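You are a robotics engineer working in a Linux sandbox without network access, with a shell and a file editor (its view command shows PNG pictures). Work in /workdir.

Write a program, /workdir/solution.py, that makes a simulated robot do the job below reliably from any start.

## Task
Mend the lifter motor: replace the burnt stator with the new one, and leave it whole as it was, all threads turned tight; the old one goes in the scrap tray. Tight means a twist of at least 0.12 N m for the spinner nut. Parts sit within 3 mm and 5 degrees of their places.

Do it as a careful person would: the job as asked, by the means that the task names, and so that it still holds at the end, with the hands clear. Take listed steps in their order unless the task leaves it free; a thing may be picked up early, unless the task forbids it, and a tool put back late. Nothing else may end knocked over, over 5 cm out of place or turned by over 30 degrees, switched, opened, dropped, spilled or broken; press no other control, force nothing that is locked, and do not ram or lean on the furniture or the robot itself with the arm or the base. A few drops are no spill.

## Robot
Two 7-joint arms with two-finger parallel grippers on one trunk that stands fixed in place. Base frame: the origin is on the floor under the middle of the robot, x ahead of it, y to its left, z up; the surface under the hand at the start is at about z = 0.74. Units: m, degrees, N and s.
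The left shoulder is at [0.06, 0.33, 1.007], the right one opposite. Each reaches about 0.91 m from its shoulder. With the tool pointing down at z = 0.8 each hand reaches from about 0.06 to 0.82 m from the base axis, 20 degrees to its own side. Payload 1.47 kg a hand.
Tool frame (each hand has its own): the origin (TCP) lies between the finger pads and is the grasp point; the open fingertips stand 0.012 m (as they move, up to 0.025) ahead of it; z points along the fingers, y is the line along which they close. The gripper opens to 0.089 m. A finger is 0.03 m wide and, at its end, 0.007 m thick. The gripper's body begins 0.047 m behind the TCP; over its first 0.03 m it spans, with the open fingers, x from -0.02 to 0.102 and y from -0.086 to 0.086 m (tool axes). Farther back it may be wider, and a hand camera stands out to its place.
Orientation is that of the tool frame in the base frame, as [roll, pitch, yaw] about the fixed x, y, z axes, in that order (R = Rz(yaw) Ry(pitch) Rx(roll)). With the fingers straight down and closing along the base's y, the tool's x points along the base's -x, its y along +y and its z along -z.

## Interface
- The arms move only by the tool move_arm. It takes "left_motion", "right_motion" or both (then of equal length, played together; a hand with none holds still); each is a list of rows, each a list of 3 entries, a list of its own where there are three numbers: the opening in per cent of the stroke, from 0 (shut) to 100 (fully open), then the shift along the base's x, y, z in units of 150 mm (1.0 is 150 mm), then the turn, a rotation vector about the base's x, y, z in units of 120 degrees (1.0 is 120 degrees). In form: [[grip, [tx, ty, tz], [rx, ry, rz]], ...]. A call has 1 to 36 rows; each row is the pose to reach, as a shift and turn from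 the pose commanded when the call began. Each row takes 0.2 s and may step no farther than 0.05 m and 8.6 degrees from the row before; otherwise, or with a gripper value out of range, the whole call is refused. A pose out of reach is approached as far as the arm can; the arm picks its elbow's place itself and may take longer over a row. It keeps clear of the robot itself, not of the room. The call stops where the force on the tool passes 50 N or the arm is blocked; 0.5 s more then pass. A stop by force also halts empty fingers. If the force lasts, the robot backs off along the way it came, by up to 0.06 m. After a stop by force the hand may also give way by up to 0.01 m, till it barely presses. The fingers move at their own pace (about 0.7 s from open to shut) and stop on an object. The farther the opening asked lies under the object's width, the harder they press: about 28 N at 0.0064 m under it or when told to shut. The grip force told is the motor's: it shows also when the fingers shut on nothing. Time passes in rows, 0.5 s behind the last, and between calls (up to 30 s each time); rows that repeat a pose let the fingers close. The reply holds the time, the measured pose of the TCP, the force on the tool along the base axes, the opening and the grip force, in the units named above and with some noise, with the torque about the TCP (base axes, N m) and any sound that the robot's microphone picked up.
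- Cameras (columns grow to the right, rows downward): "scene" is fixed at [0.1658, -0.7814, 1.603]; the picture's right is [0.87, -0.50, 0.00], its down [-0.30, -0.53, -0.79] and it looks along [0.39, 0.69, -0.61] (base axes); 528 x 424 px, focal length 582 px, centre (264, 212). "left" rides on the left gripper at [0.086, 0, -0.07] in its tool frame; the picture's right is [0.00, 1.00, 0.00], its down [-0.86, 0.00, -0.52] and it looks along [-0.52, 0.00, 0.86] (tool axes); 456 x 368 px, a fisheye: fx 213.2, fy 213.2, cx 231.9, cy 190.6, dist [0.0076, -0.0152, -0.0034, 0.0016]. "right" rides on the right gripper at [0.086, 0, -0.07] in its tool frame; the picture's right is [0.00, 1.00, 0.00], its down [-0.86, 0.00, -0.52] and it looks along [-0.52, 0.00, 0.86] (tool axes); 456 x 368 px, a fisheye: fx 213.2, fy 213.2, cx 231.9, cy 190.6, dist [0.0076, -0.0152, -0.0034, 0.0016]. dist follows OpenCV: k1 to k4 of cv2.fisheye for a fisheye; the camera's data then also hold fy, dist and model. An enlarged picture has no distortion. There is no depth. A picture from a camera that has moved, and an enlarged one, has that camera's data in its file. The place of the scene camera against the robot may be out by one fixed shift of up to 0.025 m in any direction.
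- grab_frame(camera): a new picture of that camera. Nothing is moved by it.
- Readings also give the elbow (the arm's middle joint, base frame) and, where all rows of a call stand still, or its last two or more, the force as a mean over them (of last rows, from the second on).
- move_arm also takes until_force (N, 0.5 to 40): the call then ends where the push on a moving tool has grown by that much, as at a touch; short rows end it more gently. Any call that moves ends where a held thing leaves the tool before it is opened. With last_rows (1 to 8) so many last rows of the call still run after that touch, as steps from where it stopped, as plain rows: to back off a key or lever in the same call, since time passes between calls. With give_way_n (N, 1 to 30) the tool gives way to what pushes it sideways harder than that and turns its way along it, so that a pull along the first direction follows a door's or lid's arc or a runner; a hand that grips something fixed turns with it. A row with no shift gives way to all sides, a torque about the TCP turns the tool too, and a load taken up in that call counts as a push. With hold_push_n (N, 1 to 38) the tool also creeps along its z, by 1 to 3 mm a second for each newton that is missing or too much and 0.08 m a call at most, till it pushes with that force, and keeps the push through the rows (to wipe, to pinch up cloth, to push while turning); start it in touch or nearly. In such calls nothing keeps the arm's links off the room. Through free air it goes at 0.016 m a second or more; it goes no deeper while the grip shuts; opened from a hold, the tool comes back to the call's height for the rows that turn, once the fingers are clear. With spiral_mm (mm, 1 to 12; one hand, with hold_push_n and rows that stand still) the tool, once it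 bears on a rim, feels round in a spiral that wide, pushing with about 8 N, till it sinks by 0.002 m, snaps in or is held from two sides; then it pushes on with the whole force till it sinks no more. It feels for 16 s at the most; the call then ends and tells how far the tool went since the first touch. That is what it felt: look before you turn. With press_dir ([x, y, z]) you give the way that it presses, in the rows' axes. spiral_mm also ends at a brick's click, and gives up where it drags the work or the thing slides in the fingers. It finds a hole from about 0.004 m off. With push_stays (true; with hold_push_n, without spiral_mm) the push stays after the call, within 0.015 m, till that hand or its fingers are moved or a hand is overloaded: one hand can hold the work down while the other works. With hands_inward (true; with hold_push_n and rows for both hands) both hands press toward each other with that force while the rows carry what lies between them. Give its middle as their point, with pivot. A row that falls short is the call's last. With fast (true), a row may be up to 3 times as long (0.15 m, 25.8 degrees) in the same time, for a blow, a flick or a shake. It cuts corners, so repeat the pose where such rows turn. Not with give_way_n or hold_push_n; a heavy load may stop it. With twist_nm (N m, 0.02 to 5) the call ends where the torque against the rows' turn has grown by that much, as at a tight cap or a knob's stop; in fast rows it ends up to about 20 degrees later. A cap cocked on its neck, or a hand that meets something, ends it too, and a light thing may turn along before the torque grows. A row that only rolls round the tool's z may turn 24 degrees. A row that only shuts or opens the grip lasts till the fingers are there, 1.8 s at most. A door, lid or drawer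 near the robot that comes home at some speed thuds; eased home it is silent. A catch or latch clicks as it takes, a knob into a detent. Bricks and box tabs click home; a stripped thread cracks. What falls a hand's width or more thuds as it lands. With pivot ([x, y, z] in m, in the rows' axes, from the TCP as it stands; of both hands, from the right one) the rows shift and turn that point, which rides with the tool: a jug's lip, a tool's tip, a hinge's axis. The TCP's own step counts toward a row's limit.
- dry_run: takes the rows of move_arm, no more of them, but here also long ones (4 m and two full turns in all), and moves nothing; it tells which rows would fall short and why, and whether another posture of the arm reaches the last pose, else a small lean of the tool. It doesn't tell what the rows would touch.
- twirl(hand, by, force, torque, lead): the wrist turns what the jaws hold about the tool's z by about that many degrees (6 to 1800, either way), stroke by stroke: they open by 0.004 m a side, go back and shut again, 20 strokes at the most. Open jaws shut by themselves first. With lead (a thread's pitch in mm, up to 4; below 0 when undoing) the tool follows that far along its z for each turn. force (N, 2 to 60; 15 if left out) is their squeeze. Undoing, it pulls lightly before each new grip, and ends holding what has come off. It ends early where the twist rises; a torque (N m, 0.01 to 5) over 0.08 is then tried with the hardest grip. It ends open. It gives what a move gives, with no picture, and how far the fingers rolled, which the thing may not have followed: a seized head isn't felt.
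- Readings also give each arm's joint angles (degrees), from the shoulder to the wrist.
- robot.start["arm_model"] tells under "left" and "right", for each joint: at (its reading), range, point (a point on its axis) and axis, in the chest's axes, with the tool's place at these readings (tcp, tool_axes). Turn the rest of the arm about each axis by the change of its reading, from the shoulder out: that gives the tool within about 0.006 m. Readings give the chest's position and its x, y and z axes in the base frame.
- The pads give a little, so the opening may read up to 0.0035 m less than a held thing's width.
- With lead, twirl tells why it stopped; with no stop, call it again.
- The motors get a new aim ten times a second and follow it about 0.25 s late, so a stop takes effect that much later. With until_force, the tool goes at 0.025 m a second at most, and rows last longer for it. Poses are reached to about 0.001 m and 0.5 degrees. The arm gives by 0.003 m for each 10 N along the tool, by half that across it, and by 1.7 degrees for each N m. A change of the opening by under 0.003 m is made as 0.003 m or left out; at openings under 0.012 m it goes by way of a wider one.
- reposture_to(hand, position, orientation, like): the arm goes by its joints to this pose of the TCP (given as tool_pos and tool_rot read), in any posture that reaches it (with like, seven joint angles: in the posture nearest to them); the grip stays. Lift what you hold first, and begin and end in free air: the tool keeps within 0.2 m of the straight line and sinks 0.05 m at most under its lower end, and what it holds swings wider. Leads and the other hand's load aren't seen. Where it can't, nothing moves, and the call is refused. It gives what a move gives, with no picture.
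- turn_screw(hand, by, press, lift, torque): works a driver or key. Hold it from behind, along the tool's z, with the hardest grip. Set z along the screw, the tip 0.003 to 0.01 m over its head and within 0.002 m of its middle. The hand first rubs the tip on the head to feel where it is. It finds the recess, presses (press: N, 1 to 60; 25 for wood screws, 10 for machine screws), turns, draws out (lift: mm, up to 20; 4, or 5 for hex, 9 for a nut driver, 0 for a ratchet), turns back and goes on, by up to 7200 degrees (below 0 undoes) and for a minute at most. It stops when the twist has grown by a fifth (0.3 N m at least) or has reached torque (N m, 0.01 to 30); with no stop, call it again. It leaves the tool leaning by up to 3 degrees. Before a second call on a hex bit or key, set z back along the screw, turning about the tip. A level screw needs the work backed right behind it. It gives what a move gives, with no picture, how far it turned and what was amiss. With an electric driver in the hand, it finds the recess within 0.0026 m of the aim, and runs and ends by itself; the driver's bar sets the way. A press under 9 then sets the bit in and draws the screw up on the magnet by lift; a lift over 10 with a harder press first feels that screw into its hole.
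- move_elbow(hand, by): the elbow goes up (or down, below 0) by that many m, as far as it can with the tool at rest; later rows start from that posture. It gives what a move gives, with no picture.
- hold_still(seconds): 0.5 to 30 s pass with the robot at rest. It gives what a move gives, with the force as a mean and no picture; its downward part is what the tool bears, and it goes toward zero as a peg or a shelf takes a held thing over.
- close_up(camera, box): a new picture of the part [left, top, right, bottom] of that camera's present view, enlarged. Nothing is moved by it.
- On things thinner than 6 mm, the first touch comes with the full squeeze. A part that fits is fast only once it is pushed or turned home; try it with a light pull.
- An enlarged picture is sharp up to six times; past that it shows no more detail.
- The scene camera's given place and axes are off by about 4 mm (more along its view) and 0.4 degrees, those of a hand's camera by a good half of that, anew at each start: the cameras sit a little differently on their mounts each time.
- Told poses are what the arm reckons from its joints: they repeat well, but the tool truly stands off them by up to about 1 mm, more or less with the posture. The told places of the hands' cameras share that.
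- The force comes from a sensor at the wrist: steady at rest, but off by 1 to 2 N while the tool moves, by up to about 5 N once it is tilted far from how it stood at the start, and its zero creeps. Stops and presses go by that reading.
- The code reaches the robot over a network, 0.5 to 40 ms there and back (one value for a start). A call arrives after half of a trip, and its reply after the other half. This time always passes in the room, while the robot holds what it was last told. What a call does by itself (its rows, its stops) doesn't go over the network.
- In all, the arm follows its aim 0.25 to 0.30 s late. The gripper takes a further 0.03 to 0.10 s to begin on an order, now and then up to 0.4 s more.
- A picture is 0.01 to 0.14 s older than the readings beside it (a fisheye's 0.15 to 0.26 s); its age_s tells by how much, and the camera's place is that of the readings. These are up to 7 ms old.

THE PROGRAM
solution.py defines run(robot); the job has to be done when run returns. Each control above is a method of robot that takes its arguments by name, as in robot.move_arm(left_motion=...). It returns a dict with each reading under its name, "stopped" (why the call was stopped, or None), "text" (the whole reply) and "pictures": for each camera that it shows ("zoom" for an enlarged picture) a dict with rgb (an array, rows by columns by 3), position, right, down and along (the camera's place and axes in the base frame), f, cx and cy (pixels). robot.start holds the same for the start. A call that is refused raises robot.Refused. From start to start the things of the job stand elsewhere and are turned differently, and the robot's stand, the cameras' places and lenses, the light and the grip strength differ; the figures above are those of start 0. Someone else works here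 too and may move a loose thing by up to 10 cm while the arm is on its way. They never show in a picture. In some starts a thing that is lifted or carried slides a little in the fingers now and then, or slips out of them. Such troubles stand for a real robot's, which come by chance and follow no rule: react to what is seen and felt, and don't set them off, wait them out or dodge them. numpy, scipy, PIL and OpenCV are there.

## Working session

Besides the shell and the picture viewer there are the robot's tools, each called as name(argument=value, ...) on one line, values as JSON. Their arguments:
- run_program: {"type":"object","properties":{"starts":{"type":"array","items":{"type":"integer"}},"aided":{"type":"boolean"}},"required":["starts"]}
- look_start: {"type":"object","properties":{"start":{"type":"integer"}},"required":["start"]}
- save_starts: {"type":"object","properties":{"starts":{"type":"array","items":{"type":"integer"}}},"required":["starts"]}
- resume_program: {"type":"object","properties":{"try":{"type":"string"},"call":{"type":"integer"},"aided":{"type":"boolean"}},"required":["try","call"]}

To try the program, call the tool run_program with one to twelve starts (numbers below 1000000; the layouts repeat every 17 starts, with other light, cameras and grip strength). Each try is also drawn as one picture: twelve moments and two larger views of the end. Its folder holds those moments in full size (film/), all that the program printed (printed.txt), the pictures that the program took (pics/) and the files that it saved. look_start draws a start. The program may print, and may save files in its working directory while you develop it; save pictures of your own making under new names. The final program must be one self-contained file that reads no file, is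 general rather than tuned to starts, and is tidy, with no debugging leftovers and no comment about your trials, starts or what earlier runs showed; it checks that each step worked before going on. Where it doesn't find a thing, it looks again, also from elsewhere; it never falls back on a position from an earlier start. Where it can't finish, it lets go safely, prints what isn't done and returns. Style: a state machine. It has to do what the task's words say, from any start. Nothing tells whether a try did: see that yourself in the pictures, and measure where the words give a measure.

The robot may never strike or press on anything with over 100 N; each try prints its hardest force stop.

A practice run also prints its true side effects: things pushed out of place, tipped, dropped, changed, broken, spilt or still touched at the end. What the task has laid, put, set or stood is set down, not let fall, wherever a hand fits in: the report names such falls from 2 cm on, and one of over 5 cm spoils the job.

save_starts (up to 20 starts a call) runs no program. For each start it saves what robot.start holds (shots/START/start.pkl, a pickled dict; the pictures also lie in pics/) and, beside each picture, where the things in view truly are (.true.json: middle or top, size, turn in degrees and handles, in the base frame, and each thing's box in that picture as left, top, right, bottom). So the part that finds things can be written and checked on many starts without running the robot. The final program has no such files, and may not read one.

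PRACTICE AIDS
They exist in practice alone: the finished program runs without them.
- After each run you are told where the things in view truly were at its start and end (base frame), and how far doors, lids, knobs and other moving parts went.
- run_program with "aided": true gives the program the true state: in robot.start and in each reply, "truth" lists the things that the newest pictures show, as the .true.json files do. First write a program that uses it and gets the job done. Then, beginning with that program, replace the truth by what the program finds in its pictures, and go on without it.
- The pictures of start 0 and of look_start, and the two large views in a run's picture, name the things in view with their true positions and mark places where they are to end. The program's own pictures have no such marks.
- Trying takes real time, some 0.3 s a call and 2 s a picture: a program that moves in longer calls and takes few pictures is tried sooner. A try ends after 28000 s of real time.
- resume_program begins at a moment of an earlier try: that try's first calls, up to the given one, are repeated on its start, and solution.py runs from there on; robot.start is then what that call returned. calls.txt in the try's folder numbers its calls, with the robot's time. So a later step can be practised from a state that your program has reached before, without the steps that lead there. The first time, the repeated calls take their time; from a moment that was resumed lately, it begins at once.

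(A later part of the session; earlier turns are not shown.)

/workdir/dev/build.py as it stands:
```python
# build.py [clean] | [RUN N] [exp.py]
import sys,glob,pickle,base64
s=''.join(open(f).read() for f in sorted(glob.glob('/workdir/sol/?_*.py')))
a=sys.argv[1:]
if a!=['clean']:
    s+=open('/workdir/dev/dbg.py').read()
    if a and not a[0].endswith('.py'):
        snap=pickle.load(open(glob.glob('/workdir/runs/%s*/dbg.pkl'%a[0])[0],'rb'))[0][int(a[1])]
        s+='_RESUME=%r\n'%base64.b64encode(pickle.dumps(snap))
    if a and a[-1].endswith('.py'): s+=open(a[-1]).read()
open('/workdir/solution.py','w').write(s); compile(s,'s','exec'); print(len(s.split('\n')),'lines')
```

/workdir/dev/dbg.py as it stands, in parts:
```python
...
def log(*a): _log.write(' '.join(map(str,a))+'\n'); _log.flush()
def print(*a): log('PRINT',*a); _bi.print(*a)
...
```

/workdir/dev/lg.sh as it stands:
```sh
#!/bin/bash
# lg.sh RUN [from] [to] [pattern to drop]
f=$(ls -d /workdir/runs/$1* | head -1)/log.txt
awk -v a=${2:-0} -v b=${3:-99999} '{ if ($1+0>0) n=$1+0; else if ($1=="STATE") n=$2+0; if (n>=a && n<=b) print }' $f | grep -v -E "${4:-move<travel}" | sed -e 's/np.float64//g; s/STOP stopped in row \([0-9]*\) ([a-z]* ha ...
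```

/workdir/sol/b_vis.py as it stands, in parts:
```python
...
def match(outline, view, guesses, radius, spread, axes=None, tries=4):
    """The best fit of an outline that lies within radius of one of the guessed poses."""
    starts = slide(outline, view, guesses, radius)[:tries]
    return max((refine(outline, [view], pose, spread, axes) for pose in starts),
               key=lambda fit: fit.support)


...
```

```bash
cd /workdir && grep -E "^PYAW|^STATE|PRINT" runs/056_start611/log.txt | cut -c1-120; n=$(grep -E "^STATE.*ALIGN new" runs/056_start611/log.txt | head -1 | awk '{print $2}'); W=150 dev/lg.sh 056_start611 $n $((n+10)) xxx
```

```text
PYAW 147 close_up (-89.0, -170.0)
STATE 147 FIT new stator
PYAW 156 move_arm (-89.0, -178.0)
STATE 171 FIT bell
PRINT Setback while trying to fit the bell: the left arm stopped in row 6 (left hand): the held thing left the tool; the
STATE 188 FIT bell
STATE 207 SNAP bell t 560.5
PYAW 213 move_arm (-89.0, -179.0)
STATE 216 FIT propeller
STATE 242 ALIGN propeller t 615.4
PRINT Setback while trying to turn the propeller as it was: the propeller lies otherwise than it seemed.
STATE 248 FIT washer
PYAW 268 move_arm (-89.0, -178.0)
STATE 281 LIFT_OFF washer t 670.1
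STATE 295 ALIGN propeller t 698.8
PYAW 302 move_arm (-97.0, -178.0)
STATE 309 ALIGN propeller t 719.9
PYAW 316 move_arm (-89.0, -178.0)
STATE 323 FIT washer
STATE 356 FIT spinner nut
PYAW 372 twirl (-89.0, -179.0)
STATE 378 TIGHTEN spinner nut t 862.4
PYAW 384 twirl (-90.0, -179.0)
PYAW 391 twirl (-89.0, -178.0)
STATE 394 INSPECT spinner nut t 978.8
PRINT The motor is mended, and the burnt stator lies in the scrap tray.
STATE 147 FIT new stator
 PLAN new stator (4.0, 'left', 'head', -19, 'lean', 0, 'off', 0, 'turn', 150.0)
 149 FIT <genexpr> new stator 0.85 [0.6414 0.0047 0.7539] tilt 0.4 yaw 160.5 moved [-0.2 0.2 0.1] err [ 0.3 -0.3 -0.1] tt 0 yaw -170.0
 150 cc<feel<lower L 11 [0.6416, 0.0039, 0.8119] [-179.6, -0.3, -19.6] J7 15.0 E1.16 F [-0.39, 0.04, 0.14] g 0.0449 {'uf': 6} 
 151 FIT <genexpr> new stator 0.91 [0.6416 0.0044 0.7546] tilt 0.7 yaw 160.3 moved [-0.1 -0.1 0. ] err [ 0.5 -0.5 0.6] tt 0 yaw -170.0
 152 cc<move<reach L 4 [0.6415, 0.0039, 0.8118] [-179.6, -0.3, -20.1] J7 14.6 E1.16 F [-0.37, 0.15, 0.09] g 0.0449 
 153 cc<feel<reach L 15 [0.6411, 0.0043, 0.7825] [-179.6, -0.3, -20.1] J7 14.8 E1.15 F [-0.27, -0.03, 0.21] g 0.0449 {'uf': 4} 
 154 cc<grip<grasp L 4 [0.6411, 0.0044, 0.7826] [-179.6, -0.3, -20.1] J7 14.8 E1.15 F [-0.13, 0.22, 0.33] g 0.0348 
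 155 cc<move<lift L 5 [0.6415, 0.0042, 0.8439] [-179.6, -0.3, -20.1] J7 14.2 E1.17 F [-0.4, 0.31, -0.05] g 0.0348 
PYAW 156 move_arm (-89.0, -178.0)
 157 FIT measure_motor post 1.00 [0.6408 0.1303 0.7782] tilt 0.3 yaw 0.3 moved [ 0.1 -1.4 -0.6] 
 158 cc<move<slide_on L 5 [0.6406, 0.13, 0.8437] [-179.7, -0.1, -28.8] J7 -4.4 E1.22 F [-0.18, 0.23, 0.0] g 0.0348 
 159 FIT measure_hold new stator 0.83 [0.6406 0.1305 0.8155] tilt 0.3 yaw 151.2 moved [-0.1 0.2 -0.9] err [ 0.6 -0.5 0.5] tt 0 yaw -178.0
 HOLD new stator True 0.67/0.84* 0.84*/0.83 shift [-0.1 -0.1 0.8] turn 0.0 err [ 0.7 -0.8 0.5] tt 0
 160 cc<move<slide_on L 4 [0.6409, 0.1306, 0.8264] [180.0, -0.3, -28.8] J7 -4.4 E1.21 F [-0.12, 0.16, -0.49] g 0.0348 
 161 cc<feel<slide_on L 30 [0.6413, 0.1297, 0.8066] [-179.9, -0.3, -28.8] J7 -4.1 E1.20 F [-0.4, 0.2, 0.7] g 0.0348 {'uf': 7} TOUCH23
 162 cc<grip<release L 4 [0.6413, 0.1297, 0.8066] [-179.9, -0.3, -28.8] J7 -4.1 E1.20 F [-0.14, 0.12, 0.01] g 0.0449 
 163 cc<move<fit L 4 [0.641, 0.1304, 0.8437] [-179.9, -0.4, -28.8] J7 -4.6 E1.22 F [-0.34, 0.14, 0.41] g 0.0449 
 164 SEAT new stator True mounted 0.85 rise -0.2 yaw 150.9 true [0.778, 0.792]
 166 FIT measure_motor new stator 0.90 [0.6413 0.1299 0.7778] tilt 0.3 yaw 151.2 moved [ 0.5 -0.3 -0.4] err [ 0.3 -1.1 -0.2] tt 0 yaw -178.0
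 state 166 REVIEW bell t 496.2
 170 FIT <genexpr> propeller 0.97 [0.6927 0.1805 0.7517] tilt 5.0 yaw 90.5 moved [ 2.2 0.2 -2.2] err [ 1.2 -0.5 -2.3] tt 0 yaw -89.0
 170 FIT <genexpr> propeller 0.89 [0.6931 0.1819 0.7533] tilt 12.5 yaw 90.4 moved [ 2.7 0. -3.3] err [ 1.4 0.1 -0.8] tt 0 yaw -89.0
 170 FIT <genexpr> propeller 0.80 [0.6924 0.1772 0.7584] tilt 20.3 yaw 90.0 moved [ 2. -6.1 -0.7] err [ 0.9 -2.1 4.1] tt 0 yaw -89.0
 FOUND propeller [0.6917 0.1804 0.7538] tilt 0 0.89*/0.89* was [-1. -0. 0.] err [ 0.7 -0.6 -0.2] tt 0
 PLAN bell (0.1, 'right', 'head', 30, 'lean', 0, 'off', 0, 'turn', 0.0)
STATE 171 FIT bell
 PLAN bell (18.9, 'left', 'head', -30, 'lean', 0, 'off', 0, 'turn', 0.0)
 173 FIT <genexpr> bell 0.87 [ 0.5609 -0.0301 0.7537] tilt 0.4 yaw -14.7 moved [-0.7 -1.4 -1.2] err [-0.2 -0. -0.3] tt 0 yaw -105.0
 174 cc<move<reach L 4 [0.5611, -0.0297, 0.8436] [-179.7, -0.3, -29.8] J7 12.2 E1.21 F [-0.62, 0.33, 0.27] g 0.052 
 175 cc<feel<lower L 11 [0.5608, -0.0304, 0.8127] [-179.7, -0.3, -29.8] J7 12.7 E1.20 F [-0.49, 0.22, 0.15] g 0.052 {'uf': 6} 
 176 FIT <genexpr> bell 0.87 [ 0.561 -0.0301 0.7543] tilt 0.3 yaw -14.7 moved [ 0. -0.1 0.5] err [-0.1 -0.1 0.3] tt 0 yaw -105.0
 177 cc<feel<reach L 15 [0.5608, -0.0301, 0.7826] [-179.7, -0.3, -29.8] J7 13.2 E1.19 F [-0.38, 0.18, 0.0] g 0.052 {'uf': 4} 
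 178 cc<grip<grasp L 4 [0.5608, -0.0303, 0.7828] [-179.7, -0.3, -29.8] J7 13.2 E1.19 F [-0.61, 0.26, 0.03] g 0.0412 
 179 cc<move<lift L 5 [0.5605, -0.0298, 0.843] [-179.7, -0.3, -29.8] J7 12.2 E1.21 F [-0.62, 0.23, -0.11] g 0.0412 
PRINT Setback while trying to fit the bell: the left arm stopped in row 6 (left hand): the held thing left the tool; the commanded pose is now the mea
 state 180 REVIEW bell t 517.1
 184 SEAT bell False not 0.16 rise -1.8 yaw 0.3 true [0.754, 0.8]
 188 FIT <genexpr> bell 0.70 [0.6081 0.0895 0.7435] tilt 0.3 yaw 107.0 moved [ -1.3 0.6 -10.3] err [ 1. -0.4 -10.5] tt 0 yaw -103.0
 188 FIT <genexpr> bell 0.76 [0.61 0.0881 0.7513] tilt 8.6 yaw 106.8 moved [ 0.7 -4.7 -9. ] err [ 0. -0.2 -2.9] tt 0 yaw -103.0
 188 FIT <genexpr> bell 0.37 [0.6145 0.0913 0.7604] tilt 27.4 yaw 106.7 moved [ 5.2 -4.9 -5.8] err [-2.7 -1.4 3.8] tt 0 yaw -103.0
 188 FIT <genexpr> bell 0.33 [0.6009 0.0819 0.7703] tilt 92.2 yaw 89.3 moved [ -8.4 -19.5 -5.9] err [ 8.9 9.3 -7.6] tt 0 yaw -103.0
 188 FIT <genexpr> bell 0.44 [0.6035 0.0837 0.7722] tilt 127.6 yaw 112.2 moved [ -5.8 -15.8 -8.6] err [ 7.9 8. -18.8] tt 0 yaw -103.0
 FOUND bell [0.6076 0.0895 0.7539] tilt 0 0.96*/0.96* was None err [ 0.6 -0.5 -0.1] tt 0
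 PLAN bell (4.0, 'right', 'head', 47, 'lean', 0, 'off', 0, 'turn', 0.0)
STATE 188 FIT bell
 PLAN bell (23.9, 'left', 'head', 62, 'lean', 0, 'off', 0, 'turn', 0.0)
 190 FIT <genexpr> bell 0.89 [0.6068 0.09 0.754 ] tilt 0.1 yaw 106.8 moved [-0.8 0.4 0.1] err [-0.2 -0.1 -0. ] tt 0 yaw -103.0
 191 cc<move<reach L 4 [0.6068, 0.0901, 0.843] [179.8, -0.1, 61.9] J7 84.3 E1.23 F [-0.37, 0.23, 0.32] g 0.0516 
 192 cc<feel<lower L 11 [0.6071, 0.09, 0.8124] [179.8, -0.1, 61.9] J7 84.2 E1.22 F [-0.5, 0.19, 0.36] g 0.0516 {'uf': 6} 
 193 FIT <genexpr> bell 0.84 [0.6068 0.0899 0.7543] tilt 0.0 yaw 106.8 moved [0.1 0.1 0.4] err [-0.2 -0.1 0.3] tt 0 yaw -103.0
 194 cc<feel<reach L 15 [0.6067, 0.0896, 0.7826] [179.8, -0.1, 61.9] J7 84.1 E1.21 F [-0.27, 0.04, 0.24] g 0.0516 {'uf': 4} 
 195 cc<grip<grasp L 4 [0.6067, 0.0896, 0.7827] [179.8, -0.1, 61.9] J7 84.1 E1.21 F [-0.33, -0.02, 0.24] g 0.0412 
 196 cc<move<lift L 5 [0.6069, 0.0896, 0.843] [-179.9, 0.1, 61.8] J7 84.1 E1.23 F [-0.64, 0.46, 0.22] g 0.0412 
 198 FIT measure_motor new stator 0.89 [0.6416 0.1302 0.7781] tilt 0.3 yaw 151.9 moved [0.3 0.2 0.2] err [ 0.6 -0.8 0.1] tt 0 yaw -178.0
 199 cc<move<slide_on L 5 [0.6416, 0.1301, 0.8382] [179.8, -0.1, -44.1] J7 -19.4 E1.21 F [-0.45, 0.31, -0.31] g 0.0412 
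 200 FIT measure_hold bell 0.67 [0.6418 0.1301 0.8097] tilt 0.2 yaw 0.9 moved [0.1 0.1 0.2] err [-0.1 0.1 0.7] tt 0 yaw 151.0
 HOLD bell True 0.66*/0.66 0.66*/0.67 shift [-0.1 -0.1 -0. ] turn 0.0 err [-0.4 0.3 0.5] tt 0
 201 cc<move<slide_on L 4 [0.6414, 0.13, 0.827] [179.8, 0.0, -44.1] J7 -19.3 E1.21 F [-0.53, 0.16, -0.41] g 0.0412 
 202 cc<feel<slide_on L 28 [0.6409, 0.1301, 0.8111] [179.8, -0.1, -44.1] J7 -19.0 E1.20 F [-1.2, 0.4, 1.0] g 0.0412 {'uf': 7} TOUCH19
 203 cc<grip<release L 4 [0.6409, 0.1301, 0.8111] [179.8, -0.1, -44.1] J7 -19.0 E1.20 F [-0.63, 0.34, 0.46] g 0.052 
 204 cc<move<fit L 5 [0.6415, 0.1298, 0.8696] [-179.9, 0.1, -44.2] J7 -19.7 E1.22 F [-0.49, 0.45, 0.35] g 0.052 
 205 SEAT bell True mounted 0.86 rise 1.2 yaw 0.5 true [0.782, 0.828]
 state 205 REVIEW bell t 557.8
STATE 207 SNAP bell t 560.5
 209 FIT measure_motor bell 0.86 [0.6414 0.1299 0.7823] tilt 0.4 yaw 0.9 moved [-0.2 -0.3 1.3] err [ 0.2 -0.1 0.3] tt 0 yaw 151.0
 210 cc<move<snap L 4 [0.6409, 0.1295, 0.86] [-179.7, 0.0, -18.9] J7 6.5 E1.22 F [-0.4, 0.53, 0.18] g 0.0227 
 211 cc<feel<snap L 22 [0.6412, 0.1294, 0.8258] [-179.8, 0.1, -18.9] J7 7.0 E1.21 F [-0.6, 0.2, 1.5] g 0.0227 {'uf': 4} TOUCH17
 212 cc<press<snap L 8 [0.6435, 0.1283, 0.8241] [180.0, -0.4, -19.0] J7 6.8 E1.21 F [-9.6, 3.38, 21.99] g 0.0179 {'hold_push_n': 26} ['heard: snap']
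 213 cc<press<snap L 8 [0.641, 0.1297, 0.8247] [-179.7, 0.1, -19.0] J7 6.9 E1.21 F [-0.58, 0.55, 4.81] g 0.0231 {'hold_push_n': 1} 
PYAW 213 move_arm (-89.0, -179.0)
 PLAN washer (0.5, 'left', 'head', -15, 'lean', 0, 'off', 0, 'turn', 0.0)
 PLAN spinner nut (0.2, 'left', 'head', -30, 'lean', 0, 'off', 0, 'turn', 0.0)
 state 213 REVIEW propeller t 573.1
 PLAN washer (0.5, 'left', 'head', -15, 'lean', 0, 'off', 0, 'turn', 0.0)
 PLAN spinner nut (0.2, 'left', 'head', -30, 'lean', 0, 'off', 0, 'turn', 0.0)
 PLAN propeller (7.6, 'left', 'head', -90, 'lean', 0, 'off', 0, 'turn', 0.0)
STATE 216 FIT propeller
 PLAN propeller (18.4, 'left', 'head', -90, 'lean', 0, 'off', 0, 'turn', 0.0)
 218 FIT <genexpr> propeller 0.88 [0.6907 0.1796 0.7545] tilt 0.1 yaw 90.2 moved [-1. -0.8 0.7] err [-0.3 -1.4 0.5] tt 0 yaw -89.0
 220 cc<move<reach L 4 [0.6909, 0.1787, 0.8715] [179.7, -0.1, -89.9] J7 -71.7 E1.19 F [-0.8, 0.15, -0.07] g 0.0276 
 221 cc<feel<lower L 18 [0.6908, 0.1789, 0.8125] [179.7, -0.1, -89.9] J7 -71.1 E1.18 F [-0.54, 0.05, 0.47] g 0.0276 {'uf': 6} 
 222 FIT <genexpr> propeller 0.88 [0.6909 0.1793 0.7553] tilt 0.1 yaw 90.2 moved [ 0.2 0.2 -0.1] err [-0.1 -1.7 1.3] tt 0 yaw -89.0
 224 cc<feel<reach L 16 [0.6908, 0.1796, 0.7824] [179.7, -0.1, -89.9] J7 -70.8 E1.17 F [-0.42, 0.37, 0.38] g 0.0276 {'uf': 4} 
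 225 cc<grip<grasp L 4 [0.6908, 0.1797, 0.7825] [179.7, -0.1, -89.9] J7 -70.8 E1.17 F [-0.28, 0.41, 0.49] g 0.0179 
 226 cc<move<lift L 6 [0.6904, 0.179, 0.8718] [179.7, -0.1, -89.9] J7 -71.6 E1.19 F [-0.71, -0.02, 0.43] g 0.0179 
 228 FIT measure_motor bell 0.87 [0.6408 0.1294 0.7815] tilt 0.3 yaw 0.8 moved [-0.6 -0.4 -0.9] err [ 0.7 -0.5 0.5] tt 0 yaw 151.0
 229 cc<move<slide_on L 5 [0.6406, 0.1299, 0.8701] [179.8, -0.1, -90.5] J7 -65.9 E1.22 F [-0.27, -0.01, -0.04] g 0.0179 
 230 FIT measure_hold propeller 0.75 [0.6405 0.1305 0.8423] tilt 0.5 yaw 89.5 moved [ 0.2 0.5 -1.2] err [-0.4 -0.6 0.3] tt 0 yaw -89.0
 HOLD propeller True 0.67/0.74* 0.74*/0.75 shift [ 0. -0.2 0.7] turn 0.0 err [-0.3 -1.2 0.4] tt 0
 231 cc<move<slide_on L 4 [0.6409, 0.1287, 0.8583] [179.8, -0.1, -90.5] J7 -65.7 E1.22 F [-0.46, 0.02, -0.23] g 0.0179 
 232 cc<feel<slide_on L 20 [0.6406, 0.1293, 0.8385] [179.8, -0.1, -90.5] J7 -65.4 E1.21 F [-0.57, 0.18, 0.37] g 0.0179 {'uf': 7} 
 233 cc<feel<slide_on L 19 [0.6409, 0.1291, 0.8314] [179.8, -0.1, -90.5] J7 -65.3 E1.21 F [-0.3, 0.2, 0.3] g 0.0179 {'uf': 7} TOUCH11
 234 cc<grip<release L 4 [0.641, 0.129, 0.8315] [179.8, -0.1, -90.5] J7 -65.3 E1.21 F [-0.35, 0.28, 0.61] g 0.0279 
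 235 cc<move<fit L 4 [0.6402, 0.1298, 0.8702] [179.8, -0.1, -90.5] J7 -65.9 E1.22 F [-0.66, 0.44, 0.68] g 0.0279 
 237 SEAT propeller True mounted 0.64 rise 0.1 yaw 89.6 true [0.803, 0.813]
 239 FIT measure_motor bell 0.55 [0.6405 0.1298 0.7809] tilt 0.4 yaw 0.8 moved [-0.3 0.4 -0.6] err [ 0.3 -0.2 -0.1] tt 0 yaw 151.0
 state 240 REVIEW propeller t 613.1
STATE 242 ALIGN propeller t 615.4
 PLAN propeller (28.9, 'left', 'head', 50, 'lean', 0, 'off', 0, 'turn', 0.0)
 244 FIT measure_motor bell 0.58 [0.6404 0.1301 0.7814] tilt 0.1 yaw 0.8 moved [-0.1 0.3 0.5] err [0.3 0.1 0.4] tt 0 yaw 151.0
PRINT Setback while trying to turn the propeller as it was: the propeller lies otherwise than it seemed.
 246 cc<move<recover L 4 [0.6405, 0.1294, 0.8702] [179.6, -0.2, 49.4] J7 70.5 E1.23 F [-0.59, -0.28, -0.1] g 0.0276 
 PLAN washer (0.5, 'left', 'head', -15, 'lean', 0, 'off', 0, 'turn', 0.0)
 PLAN spinner nut (0.2, 'left', 'head', -30, 'lean', 0, 'off', 0, 'turn', 0.0)
 state 246 REVIEW washer t 620.6
 PLAN washer (0.5, 'left', 'head', -15, 'lean', 0, 'off', 0, 'turn', 0.0)
 PLAN spinner nut (0.2, 'left', 'head', -30, 'lean', 0, 'off', 0, 'turn', 0.0)
 PLAN washer (0.5, 'left', 'head', -15, 'lean', 0, 'off', 0, 'turn', 0.0)
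STATE 248 FIT washer
 PLAN washer (5.6, 'left', 'head', -15, 'lean', 0, 'off', 0, 'turn', 0.0)
 250 FIT <genexpr> washer 0.93 [0.5711 0.2393 0.754 ] tilt 0.5 yaw 0.3 moved [ 1.6 -0.2 0.3] err [ 1.1 -0.7 0. ] tt 0 yaw -89.0
 251 cc<move<reach L 4 [0.5709, 0.2394, 0.8705] [179.6, -0.2, -14.7] J7 -5.1 E1.27 F [-0.53, 0.16, 0.15] g 0.0316 
 252 cc<feel<lower L 19 [0.5715, 0.2391, 0.8103] [179.6, -0.2, -14.7] J7 -5.1 E1.26 F [-0.26, 0.29, 0.56] g 0.0316 {'uf': 6} 
 253 FIT <genexpr> washer 0.85 [0.5709 0.2391 0.7545] tilt 0.9 yaw 0.3 moved [-0.3 -0.1 0.2] err [ 0.9 -0.9 0.5] tt 0 yaw -89.0
 254 cc<move<reach L 4 [0.5715, 0.2391, 0.8103] [179.6, -0.2, -14.7] J7 -5.1 E1.26 F [-0.26, 0.23, 0.6] g 0.0316 
 255 cc<feel<reach L 16 [0.5708, 0.2391, 0.7806] [179.6, -0.2, -14.7] J7 -5.1 E1.25 F [-0.47, 0.28, 0.23] g 0.0316 {'uf': 4} 
 256 cc<grip<grasp L 4 [0.5709, 0.2391, 0.7805] [179.6, -0.2, -14.7] J7 -5.1 E1.25 F [-0.52, 0.33, 0.17] g 0.0204 
 257 cc<move<lift L 6 [0.571, 0.2389, 0.8707] [179.6, -0.2, -14.7] J7 -5.0 E1.27 F [-0.54, 0.36, 0.25] g 0.0204 
 259 FIT measure_motor bell 0.58 [0.6407 0.1296 0.7812] tilt 0.5 yaw 0.9 moved [ 0.4 -0.5 -0.2] err [ 0.5 -0.3 0.2] tt 0 yaw 151.0
 260 cc<move<slide_on L 5 [0.6404, 0.1294, 0.8702] [179.6, -0.2, -14.7] J7 5.0 E1.23 F [-0.34, 0.13, 0.23] g 0.0204 
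 261 FIT measure_hold washer 0.73 [0.6395 0.1296 0.8442] tilt 0.4 yaw 0.3 moved [-1. 0.4 0. ] err [-0.5 -0.4 0.2] tt 1 yaw -84.0
 HOLD washer True 0.72*/0.72 0.72*/0.73 shift [-1. -0.1 -0. ] turn 0.0 err [-0.5 -0.4 0.2] tt 1
 262 cc<move<slide_on L 4 [0.6418, 0.1294, 0.8564] [179.6, -0.2, -14.7] J7 5.0 E1.22 F [-0.45, 0.25, 0.2] g 0.0204 
 263 cc<feel<slide_on L 28 [0.6421, 0.1293, 0.8506] [179.6, -0.2, -14.7] J7 5.0 E1.22 F [-0.9, 0.3, 0.1] g 0.0204 {'uf': 7} TOUCH10
 264 FIT measure_hold washer 0.74 [0.6411 0.1295 0.825 ] tilt 0.4 yaw 0.3 moved [-0. 0. 0.2] err [ 0.1 -0.4 0. ] tt 1 yaw -84.0
 HOLD washer True 0.70*/0.74 0.70*/0.74 shift [-0.2 -0. -0. ] turn 0.0 err [-0. -0.4 -0.4] tt 1
 265 cc<move<slide_on L 4 [0.6419, 0.1295, 0.8568] [179.6, -0.2, -14.7] J7 5.0 E1.22 F [-0.52, 0.21, -0.08] g 0.0204 
 266 FIT measure_hold washer 0.73 [0.6412 0.1295 0.8312] tilt 0.5 yaw 0.3 moved [ 0.2 -0.1 0.1] err [ 0.2 -0.5 0.2] tt 1 yaw -84.0
 HOLD washer True 0.73*/0.72 0.73*/0.73 shift [0.2 0. 0. ] turn 0.0 err [-0. -0.3 -0.2] tt 1
 267 cc<move<slide_on L 4 [0.6431, 0.1293, 0.8566] [179.6, -0.2, -14.7] J7 5.0 E1.22 F [-0.51, 0.07, 0.16] g 0.0204 
 268 cc<feel<slide_on L 28 [0.6436, 0.1289, 0.8523] [179.6, -0.2, -14.7] J7 5.0 E1.22 F [-1.3, 0.3, 0.8] g 0.0204 {'uf': 7} TOUCH10
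PYAW 268 move_arm (-89.0, -178.0)
 269 FIT measure_hold washer 0.72 [0.6424 0.1289 0.8262] tilt 0.8 yaw 0.3 moved [-0.3 0.1 -0.2] err [-0.5 -1.1 0.2] tt 1 yaw -84.0
 HOLD washer True 0.71*/0.73 0.71*/0.72 shift [-0.1 0. -0. ] turn 0.0 err [-0.4 -0.9 0.3] tt 1
 270 cc<move<slide_on L 4 [0.6432, 0.129, 0.8555] [179.6, -0.2, -14.7] J7 5.0 E1.22 F [-0.64, 0.11, 0.23] g 0.0204 
 271 FIT measure_hold washer 0.72 [0.6415 0.1294 0.829 ] tilt 1.1 yaw 0.3 moved [-0.5 0.1 -0.5] err [-0.5 -0.6 -1. ] tt 1 yaw -84.0
 HOLD washer True 0.71*/0.73 0.71*/0.72 shift [0. 0. 0.] turn 0.0 err [ 0.2 -0.8 -0.5] tt 1
 272 cc<move<slide_on L 4 [0.6404, 0.1295, 0.8564] [179.6, -0.2, -14.7] J7 5.0 E1.22 F [-0.55, -0.18, 0.33] g 0.0204 
 273 cc<feel<slide_on L 28 [0.6409, 0.1295, 0.8392] [179.6, -0.2, -14.7] J7 5.1 E1.22 F [-0.2, 0.1, 0.9] g 0.0204 {'uf': 7} TOUCH21
 274 cc<grip<release L 4 [0.6401, 0.1297, 0.8383] [179.6, -0.2, -14.7] J7 5.1 E1.22 F [-0.35, 0.13, 0.45] g 0.0316 
 275 cc<move<fit L 4 [0.6402, 0.1294, 0.8701] [179.6, -0.2, -14.7] J7 5.1 E1.23 F [-0.51, 0.29, 0.51] g 0.0316 
 276 SEAT washer True mounted 0.69 rise 0.5 yaw -0.0 true [0.813, 0.819]
 278 FIT measure_motor bell 0.53 [0.6411 0.1294 0.7815] tilt 0.2 yaw 1.1 moved [ 0.3 -0.3 0.4] err [ 0. -0.6 0.5] tt 0 yaw 151.0
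 state 279 REVIEW washer t 667.9
STATE 281 LIFT_OFF washer t 670.1
 PLAN washer (10.8, 'left', 'head', -15, 'lean', 0, 'off', 0, 'turn', 0.0)
 283 FIT measure_motor bell 0.52 [0.6411 0.1294 0.7812] tilt 0.3 yaw 1.1 moved [ 0. 0. -0.4] err [ 0. -0.6 0.2] tt 0 yaw 151.0
 284 cc<feel<reach L 18 [0.6412, 0.1291, 0.8392] [179.6, -0.1, -14.9] J7 5.8 E1.22 F [-0.49, 0.21, 0.44] g 0.0324 {'uf': 4} 
 285 cc<grip<grasp L 4 [0.6412, 0.1291, 0.8392] [179.6, -0.1, -14.9] J7 5.8 E1.22 F [-0.47, 0.22, 0.45] g 0.0204 
 286 cc<feel<lift L 6 [0.6411, 0.129, 0.8468] [179.6, -0.1, -14.9] J7 5.8 E1.22 F [-0.46, 0.03, -0.25] g 0.0204 {'uf': 8} 
 287 cc<move<lift L 6 [0.6411, 0.1293, 0.87] [179.6, -0.1, -14.9] J7 5.7 E1.22 F [-0.57, 0.16, 0.02] g 0.0204 
 289 cc<feel<lower L 21 [0.571, 0.2492, 0.8021] [179.6, -0.2, 0.4] J7 8.9 E1.26 F [-0.11, 0.47, 0.25] g 0.0204 {'uf': 6} 
 290 FIT measure_hold washer 0.72 [0.5697 0.2495 0.7761] tilt 0.4 yaw 15.4 moved [-1.4 0. 0. ] err [-0.3 -0.5 0.1] tt 0 yaw -67.0
 HOLD washer True 0.72*/0.72 0.72*/0.72 shift [-1.4 -0. -0. ] turn 0.0 err [-0.3 -0.9 0.1] tt 0
 291 cc<feel<set_down L 25 [0.5717, 0.2491, 0.7802] [179.6, -0.2, 0.4] J7 8.9 E1.25 F [-0.4, 0.2, 0.7] g 0.0204 {'uf': 3} TOUCH18
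 292 cc<grip<release L 4 [0.5717, 0.2491, 0.7802] [179.6, -0.2, 0.4] J7 8.9 E1.25 F [-0.44, 0.12, 0.4] g 0.0316 
 293 cc<move<set_down L 6 [0.5718, 0.2488, 0.8702] [179.6, -0.2, 0.4] J7 9.0 E1.28 F [-0.76, 0.03, 0.4] g 0.0316 
 state 293 REVIEW propeller t 696.5
STATE 295 ALIGN propeller t 698.8
 PLAN propeller (28.4, 'left', 'head', -82, 'lean', 0, 'off', 0, 'turn', 0.0)
 297 FIT measure_motor bell 0.58 [0.6409 0.1294 0.7813] tilt 0.2 yaw 1.0 moved [-0.3 0. 0.2] err [-0.2 -0.5 0.3] tt 0 yaw 151.0
 299 cc<move<reach L 5 [0.6411, 0.1294, 0.87] [179.8, 0.1, -90.1] J7 -69.4 E1.22 F [-0.4, 0.13, 0.54] g 0.0276 
 300 cc<feel<reach L 19 [0.6405, 0.1296, 0.8304] [179.8, 0.1, -90.1] J7 -69.1 E1.21 F [-0.41, -0.08, 0.41] g 0.0276 {'uf': 4} 
 301 cc<grip<grasp L 4 [0.6405, 0.1296, 0.8304] [179.8, 0.1, -90.1] J7 -69.1 E1.21 F [-0.41, -0.08, 0.48] g 0.0179 
 302 cc<move<align L 5 [0.6405, 0.1288, 0.8307] [179.8, 0.1, -98.3] J7 -76.5 E1.21 F [-0.18, 0.26, 0.48] g 0.0179 
PYAW 302 move_arm (-97.0, -178.0)
 303 cc<grip<align L 4 [0.6405, 0.1288, 0.8307] [179.8, 0.1, -98.3] J7 -76.5 E1.21 F [-0.22, 0.28, 0.49] g 0.0279 
 306 FIT measure_motor bell 0.56 [0.6409 0.1297 0.7806] tilt 0.4 yaw 1.1 moved [-0. 0.3 -0.7] err [-0.3 -0.2 -0.4] tt 0 yaw 151.0
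 state 307 REVIEW propeller t 717.6
STATE 309 ALIGN propeller t 719.9
 PLAN propeller (30.0, 'left', 'head', 262, 'lean', 0, 'off', 0, 'turn', 0.0)
 311 FIT measure_motor bell 0.55 [0.6408 0.1293 0.7812] tilt 0.3 yaw 1.1 moved [-0.1 -0.5 0.6] err [-0.3 -0.6 0.2] tt 0 yaw 151.0
 313 cc<move<reach L 4 [0.641, 0.1297, 0.8693] [179.8, -0.2, -97.9] J7 -83.4 E1.22 F [-0.45, -0.11, 0.22] g 0.0276 
 314 cc<feel<reach L 19 [0.6409, 0.1292, 0.8304] [179.8, -0.2, -97.9] J7 -83.6 E1.21 F [-0.31, -0.03, 0.49] g 0.0276 {'uf': 4} 
 315 cc<grip<grasp L 4 [0.6409, 0.1292, 0.8304] [179.8, -0.2, -97.9] J7 -83.6 E1.21 F [-0.3, -0.08, 0.49] g 0.0179 
 316 cc<move<align L 4 [0.641, 0.1293, 0.8305] [179.8, -0.3, -90.0] J7 -76.3 E1.21 F [-0.55, 0.19, 0.67] g 0.0179 
PYAW 316 move_arm (-89.0, -178.0)
 317 cc<grip<align L 4 [0.6411, 0.1293, 0.8305] [179.8, -0.3, -90.0] J7 -76.3 E1.21 F [-0.59, 0.22, 0.64] g 0.0279 
 320 FIT measure_motor bell 0.57 [0.6409 0.1294 0.781 ] tilt 0.4 yaw 1.1 moved [ 0.2 0.2 -0.2] err [-0.2 -0.5 -0. ] tt 0 yaw 151.0
 PLAN washer (0.6, 'left', 'head', -15, 'lean', 0, 'off', 0, 'turn', 0.0)
 PLAN spinner nut (0.2, 'left', 'head', -30, 'lean', 0, 'off', 0, 'turn', 0.0)
 state 321 REVIEW washer t 738.9
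 PLAN washer (0.6, 'left', 'head', -15, 'lean', 0, 'off', 0, 'turn', 0.0)
 PLAN spinner nut (0.2, 'left', 'head', -30, 'lean', 0, 'off', 0, 'turn', 0.0)
 PLAN washer (0.6, 'left', 'head', -15, 'lean', 0, 'off', 0, 'turn', 0.0)
STATE 323 FIT washer
 PLAN washer (5.9, 'left', 'head', 0, 'lean', 0, 'off', 0, 'turn', 0.0)
 325 FIT <genexpr> washer 0.97 [0.5709 0.249 0.7537] tilt 0.4 yaw 15.4 moved [ 0.6 -0. -0.6] err [ 0.9 -1. -0.3] tt 0 yaw -67.0
 326 cc<move<reach L 4 [0.5713, 0.2492, 0.8696] [179.6, 0.0, 0.5] J7 -0.4 E1.27 F [-0.27, -0.17, 0.59] g 0.032 
 327 cc<feel<lower L 18 [0.5706, 0.2493, 0.8101] [179.6, 0.0, 0.5] J7 -3.8 E1.25 F [-0.34, -0.21, 0.7] g 0.032 {'uf': 6} 
 328 FIT <genexpr> washer 0.82 [0.5711 0.2491 0.7545] tilt 0.9 yaw 15.4 moved [0.1 0.2 0.6] err [ 1. -0.9 0.5] tt 0 yaw -67.0
 329 cc<move<reach L 4 [0.5706, 0.2493, 0.8101] [179.6, 0.0, 0.5] J7 -3.8 E1.25 F [-0.36, -0.17, 0.72] g 0.032 
 330 cc<feel<reach L 16 [0.5708, 0.2496, 0.7797] [179.6, 0.0, 0.5] J7 -5.7 E1.24 F [-0.44, 0.21, 0.57] g 0.032 {'uf': 4} 
 331 cc<grip<grasp L 4 [0.5708, 0.2496, 0.7797] [179.6, 0.0, 0.5] J7 -5.7 E1.24 F [-0.44, 0.24, 0.64] g 0.0204 
 332 cc<move<lift L 6 [0.5703, 0.2493, 0.8701] [179.6, 0.0, 0.5] J7 0.2 E1.27 F [-0.52, -0.03, 0.54] g 0.0204 
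 334 FIT measure_motor bell 0.58 [0.6411 0.1294 0.7812] tilt 0.3 yaw 1.2 moved [ 0.2 -0. 0.2] err [-0. -0.5 0.2] tt 0 yaw 151.0
 335 cc<move<slide_on L 5 [0.641, 0.1292, 0.8703] [179.8, -0.3, -14.6] J7 -5.8 E1.22 F [-0.62, 0.33, 0.73] g 0.0204 
 336 FIT measure_hold washer 0.71 [0.6407 0.1289 0.8451] tilt 0.2 yaw 0.4 moved [-0.5 0.1 0.4] err [-0.3 -1. 0.1] tt 0 yaw -82.0
 HOLD washer True 0.71*/0.72 0.71*/0.71 shift [-0.9 -0. -0. ] turn 0.0 err [-0.8 -0.7 -0.7] tt 0
 337 cc<move<slide_on L 4 [0.6414, 0.1294, 0.8561] [179.8, -0.2, -14.6] J7 -6.1 E1.21 F [-0.1, 0.08, 0.23] g 0.0204 
 338 cc<feel<slide_on L 28 [0.6421, 0.129, 0.8508] [179.8, -0.2, -14.6] J7 -6.2 E1.21 F [-1.0, 0.1, 1.2] g 0.0204 {'uf': 7} TOUCH11
 339 FIT measure_hold washer 0.72 [0.6415 0.1293 0.8248] tilt 0.4 yaw 0.4 moved [ 0.2 -0. 0.2] err [-0.4 -0.7 -0.2] tt 0 yaw -82.0
 HOLD washer True 0.71*/0.72 0.71*/0.72 shift [ 0. -0. 0.] turn 0.0 err [-0.7 -0.8 -0.2] tt 0
 340 cc<move<slide_on L 4 [0.6419, 0.1293, 0.8559] [179.8, -0.3, -14.6] J7 -6.0 E1.21 F [-0.58, 0.25, 0.42] g 0.0204 
 341 FIT measure_hold washer 0.72 [0.6412 0.1293 0.8305] tilt 0.2 yaw 0.4 moved [ 0.3 -0.1 0.5] err [-0.8 -0.6 -0.5] tt 0 yaw -82.0
 HOLD washer True 0.72*/0.72 0.72*/0.72 shift [-0.2 0. -0. ] turn 0.0 err [-1. -0.5 -1.1] tt 0
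 342 cc<move<slide_on L 4 [0.6432, 0.1287, 0.8558] [179.8, -0.2, -14.6] J7 -6.0 E1.21 F [-0.55, 0.27, 0.17] g 0.0204 
 343 cc<feel<slide_on L 28 [0.644, 0.1286, 0.8523] [179.8, -0.2, -14.6] J7 -6.1 E1.21 F [-0.3, 0.2, 1.3] g 0.0204 {'uf': 7} TOUCH9
 344 FIT measure_hold washer 0.69 [0.6435 0.1289 0.8264] tilt 0.5 yaw 0.4 moved [ 0.3 -0.1 0.1] err [-0.5 -0.1 -0.6] tt 0 yaw -82.0
 HOLD washer True 0.69*/0.68 0.69*/0.69 shift [0.3 0. 0. ] turn 0.0 err [-0.7 -0.3 -0.7] tt 0
 345 cc<move<slide_on L 4 [0.6436, 0.1286, 0.8563] [179.8, -0.3, -14.6] J7 -5.9 E1.21 F [-0.59, 0.04, 0.22] g 0.0204 
 346 FIT measure_hold washer 0.71 [0.6433 0.1288 0.8308] tilt 0.2 yaw 0.4 moved [0.2 0. 0.6] err [-0.7 -0.2 -0.2] tt 0 yaw -82.0
 HOLD washer True 0.68*/0.71 0.68*/0.71 shift [-0.3 -0.1 -0. ] turn 0.0 err [-1.3 -0.2 -0.7] tt 0
 347 cc<move<slide_on L 4 [0.6407, 0.1292, 0.8564] [179.8, -0.2, -14.6] J7 -5.9 E1.21 F [-0.56, 0.06, 0.22] g 0.0204 
 348 cc<feel<slide_on L 28 [0.6416, 0.1294, 0.8384] [179.8, -0.2, -14.6] J7 -6.3 E1.21 F [-0.7, 0.2, 1.0] g 0.0204 {'uf': 7} TOUCH21
 349 cc<grip<release L 4 [0.6408, 0.1291, 0.8384] [179.8, -0.2, -14.6] J7 -6.2 E1.21 F [-0.51, 0.2, 0.58] g 0.0316 
 350 cc<move<fit L 4 [0.6407, 0.1288, 0.8701] [179.8, -0.2, -14.6] J7 -5.3 E1.22 F [-0.47, 0.18, 0.71] g 0.0316 
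 351 SEAT washer True mounted 0.79 rise -0.0 yaw -0.0 true [0.813, 0.819]
 353 FIT measure_motor bell 0.52 [0.6411 0.1293 0.7813] tilt 0.1 yaw 1.1 moved [-0. -0.1 0.1] err [ 0.1 -0.7 0.3] tt 0 yaw 151.0
 PLAN spinner nut (0.2, 'left', 'head', -30, 'lean', 0, 'off', 0, 'turn', 0.0)
 state 354 REVIEW spinner nut t 785.3
 PLAN spinner nut (0.2, 'left', 'head', -30, 'lean', 0, 'off', 0, 'turn', 0.0)
 PLAN spinner nut (0.2, 'left', 'head', -30, 'lean', 0, 'off', 0, 'turn', 0.0)
STATE 356 FIT spinner nut
 PLAN spinner nut (2.7, 'left', 'head', -30, 'lean', 0, 'off', 0, 'turn', 120.0)
 358 FIT <genexpr> spinner nut 0.93 [0.5822 0.0594 0.7553] tilt 0.6 yaw 105.4 moved [ 1.5 -0.8 0.3] err [ 0.1 -1.5 1.8] tt 0 yaw -107.0
 359 cc<move<reach L 4 [0.5823, 0.0596, 0.8699] [179.8, -0.1, -29.5] J7 -11.2 E1.24 F [-0.49, -0.11, 0.4] g 0.0296 
 360 cc<feel<lower L 18 [0.5821, 0.0595, 0.8122] [179.8, -0.1, -29.5] J7 -12.5 E1.22 F [-0.62, 0.03, 0.38] g 0.0296 {'uf': 6} 
 361 FIT <genexpr> spinner nut 0.93 [0.5821 0.06 0.755 ] tilt 0.4 yaw 105.4 moved [0.4 0.2 0.6] err [ 0.2 -1.1 1.5] tt 0 yaw -107.0
 362 cc<move<reach L 4 [0.5821, 0.0595, 0.8122] [179.8, -0.1, -29.5] J7 -12.5 E1.22 F [-0.62, 0.07, 0.42] g 0.0296 
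 363 cc<feel<reach L 15 [0.5816, 0.0601, 0.7826] [179.8, -0.1, -29.5] J7 -13.2 E1.21 F [-0.51, 0.07, 0.71] g 0.0296 {'uf': 4} 
 364 cc<grip<grasp L 4 [0.5816, 0.0602, 0.7825] [179.8, -0.1, -29.5] J7 -13.2 E1.21 F [-0.55, 0.07, 0.77] g 0.0196 
 365 cc<move<lift L 6 [0.5814, 0.0606, 0.8704] [179.8, -0.1, -29.5] J7 -10.5 E1.24 F [-0.46, 0.23, 0.52] g 0.0196 
 367 FIT measure_motor bell 0.52 [0.6411 0.1291 0.7815] tilt 0.2 yaw 1.1 moved [-0. -0.2 0.2] err [ 0.1 -0.8 0.5] tt 0 yaw 151.0
 368 cc<move<slide_on L 5 [0.6412, 0.129, 0.8703] [179.7, 0.1, -14.6] J7 -5.8 E1.22 F [-0.19, -0.23, 0.29] g 0.0196 
 369 FIT measure_hold spinner nut 0.73 [0.6413 0.1288 0.8425] tilt 0.8 yaw 120.4 moved [0.2 0. 0.1] err [ 0.1 -1.1 1. ] tt 0 yaw -92.0
 HOLD spinner nut True 0.68*/0.73 0.68*/0.73 shift [-0.2 -0.1 -0. ] turn 0.0 err [ 0. -0.9 0.8] tt 0
 370 cc<move<slide_on L 4 [0.6409, 0.1298, 0.8587] [179.7, 0.0, -14.6] J7 -6.1 E1.21 F [-0.49, -0.07, 0.16] g 0.0196 
 371 cc<feel<slide_on L 17 [0.6415, 0.1292, 0.8538] [179.7, -0.1, -14.7] J7 -6.1 E1.21 F [-0.3, 0.5, 1.0] g 0.0196 {'uf': 7} TOUCH9
 372 cc<twirl<fit L 0 [0.6398, 0.13, 0.8527] [180.0, 0.3, 165.0] J7 -163.7 E1.21 F [-0.43, 0.15, 0.23] g 0.0296 {'by': 720, 'force': 30, 'lead': 1.0} 
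PYAW 372 twirl (-89.0, -179.0)
 373 cc<grip<release L 4 [0.6397, 0.13, 0.8527] [180.0, 0.3, 165.0] J7 -163.7 E1.21 F [-0.49, 0.24, 0.22] g 0.0296 
 374 cc<move<fit L 5 [0.6398, 0.1304, 0.8934] [180.0, 0.2, 165.0] J7 -164.8 E1.22 F [-0.63, 0.08, 0.44] g 0.0296 
 375 SEAT spinner nut True mounted 0.85 rise 3.1 yaw 120.0 true [0.823, 0.848]
 state 375 REVIEW spinner nut t 854.9
STATE 378 TIGHTEN spinner nut t 862.4
 PLAN spinner nut (17.2, 'left', 'head', -15, 'lean', 0, 'off', 0, 'turn', 0.0)
 380 FIT measure_motor bell 0.42 [0.6404 0.1296 0.7813] tilt 0.3 yaw 0.7 moved [-0.7 0.5 -0.2] err [ 0.3 -0.3 0.3] tt 0 yaw 151.0
 381 SEAT spinner nut True mounted 0.98 rise 4.4 yaw 120.0 true [0.823, 0.848]
 382 cc<move<reach L 4 [0.6402, 0.1299, 0.8911] [-179.8, 0.0, -14.9] J7 14.2 E1.22 F [-0.64, -0.05, 0.43] g 0.0304 
 383 cc<feel<reach L 19 [0.6405, 0.1299, 0.8519] [-179.8, 0.0, -14.9] J7 15.0 E1.21 F [-0.31, -0.29, 0.48] g 0.0304 {'uf': 4} 
 384 cc<twirl<tighten L 0 [0.6404, 0.1299, 0.8493] [-179.6, 0.6, 164.5] J7 -159.2 E1.20 F [-0.59, -0.22, 0.55] g 0.0296 {'by': 1080, 'force': 30, 'lea
PYAW 384 twirl (-90.0, -179.0)
 PLAN spinner nut (17.2, 'left', 'head', -15, 'lean', 0, 'off', 0, 'turn', 0.0)
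 388 FIT measure_motor bell 0.41 [0.6405 0.1296 0.7815] tilt 0.2 yaw 0.8 moved [ 0.1 -0.1 0.2] err [ 0.5 -0.4 0.5] tt 0 yaw 151.0
 389 SEAT spinner nut True mounted 0.96 rise 1.5 yaw 120.0 true [0.82, 0.845]
 390 cc<feel<reach L 21 [0.6402, 0.1297, 0.8495] [179.8, 0.1, -14.4] J7 8.4 E1.22 F [-0.68, -0.01, 0.65] g 0.0296 {'uf': 4} 
 391 cc<twirl<tighten L 0 [0.6401, 0.1296, 0.8481] [-179.8, -0.3, -136.7] J7 -105.5 E1.21 F [-0.7, 0.06, 0.58] g 0.0296 {'by': 1080, 'force': 30, 'lea
PYAW 391 twirl (-89.0, -178.0)
 state 391 REVIEW spinner nut t 972.5
STATE 394 INSPECT spinner nut t 978.8
 396 FIT measure_motor bell 0.41 [0.6411 0.1301 0.7813] tilt 0.3 yaw 1.1 moved [ 0.5 0.5 -0.3] err [ 1. -0.8 0.3] tt 0 yaw 151.0
 397 SEAT spinner nut True mounted 0.97 rise 0.5 yaw 120.0 true [0.819, 0.844]
PRINT The motor is mended, and the burnt stator lies in the scrap tray.
END 401 989.8
```

```bash
cd /workdir && cat > dev/t_nudge.py <<'E'
import glob,re,collections,sys
C=collections.defaultdict(list)
for f in sorted(sum((glob.glob('/workdir/runs/%s*/log.txt'%r) for r in sys.argv[1:]),[])):
    part=None;n=0
    for l in open(f):
        if l.startswith(('STATE',' state')):
            if part and n: C[part].append(n)
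            m=re.match(r'STATE \d+ FIT (.*) t ',l); part=m and m.group(1); n=0
        if 'feel<slide_on' in l and 'STOP' in l: n+=1
for p,v in C.items(): print(p,sorted(collections.Counter(v).items()))
E
python dev/t_nudge.py 049 051 054
```

```text
new stator [(1, 36)]
bell [(1, 36)]
propeller [(1, 31), (2, 5), (5, 2)]
washer [(1, 30), (3, 6)]
spinner nut [(1, 37)]
```

```bash
cd /workdir && python dev/build.py clean && awk 'length>115 {print FNR": "length}' solution.py; sed -n '/^class Job/,/def due/p' solution.py; cp -r sol sol_056
```

```text
1881 lines
class Job(Worker):
    """The state machine. What is known of the bench decides which state comes next."""

    def __init__(self, robot):
        super().__init__(robot)
        self.done = set()
        self.attempts = Counter()
        self.propeller_yaw = None
        self.handlers = {
            State.SURVEY: self.survey, State.REVIEW: self.review, State.SEARCH: self.find,
            State.RIGHT: self.relocate, State.MOVE: self.relocate, State.SHOVE: self.shove,
            State.UNSCREW: self.unscrew, State.LIFT_OFF: self.lift_off, State.PULL_OFF: self.pull_off,
            State.SCRAP: self.scrap, State.FIT: self.fit, State.ALIGN: self.align,
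            State.SNAP: self.snap, State.TIGHTEN: self.tighten, State.INSPECT: self.inspect}

    def old_yaw(self, part):
        """How a part, or the one that it replaces, was turned on the motor."""
        return self.propeller_yaw if part is PROPELLER else self.bench.yaws[BURNT if part is NEW else part]

    def skew(self, part):
        """How far the new stator's teeth, or the propeller's blades, are turned from how they were."""
        return wrap(self.bench.yaws[part] - self.old_yaw(part), 30 if part is NEW else 180)

    def step(self):
        """The step of the repair that is due, and the part that it is about."""
        mounted = self.bench.mounted
        if BURNT in mounted[:-1]:
            return {NUT: State.UNSCREW, BELL: State.PULL_OFF}.get(mounted[-1], State.LIFT_OFF), mounted[-1]
        if State.SCRAP not in self.done:
            return State.SCRAP, BURNT
        if BELL in mounted and State.SNAP not in self.done:
            return State.SNAP, BELL
        for part, fastener in (NEW, BELL), (PROPELLER, NUT):
            if part in mounted and fastener not in mounted and abs(self.skew(part)) > YAW_TOLERANCE:
                if self.attempts[State.ALIGN, part] < ATTEMPTS / 2:
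                    return State.ALIGN if part is mounted[-1] else State.LIFT_OFF, mounted[-1]
        for part in (WASHER, NUT) if BELL in mounted else ():
            if self.bench.under_blades(part, self.arms):
                return (State.LIFT_OFF, mounted[-1]) if PROPELLER in mounted else (State.MOVE, part)
        if len(mounted) < len(NEW_BUILD):
            return State.FIT, NEW_BUILD[len(mounted)]
        return next((state for state in (State.TIGHTEN, State.INSPECT) if state not in self.done), State.DONE), NUT

    def due(self):
```

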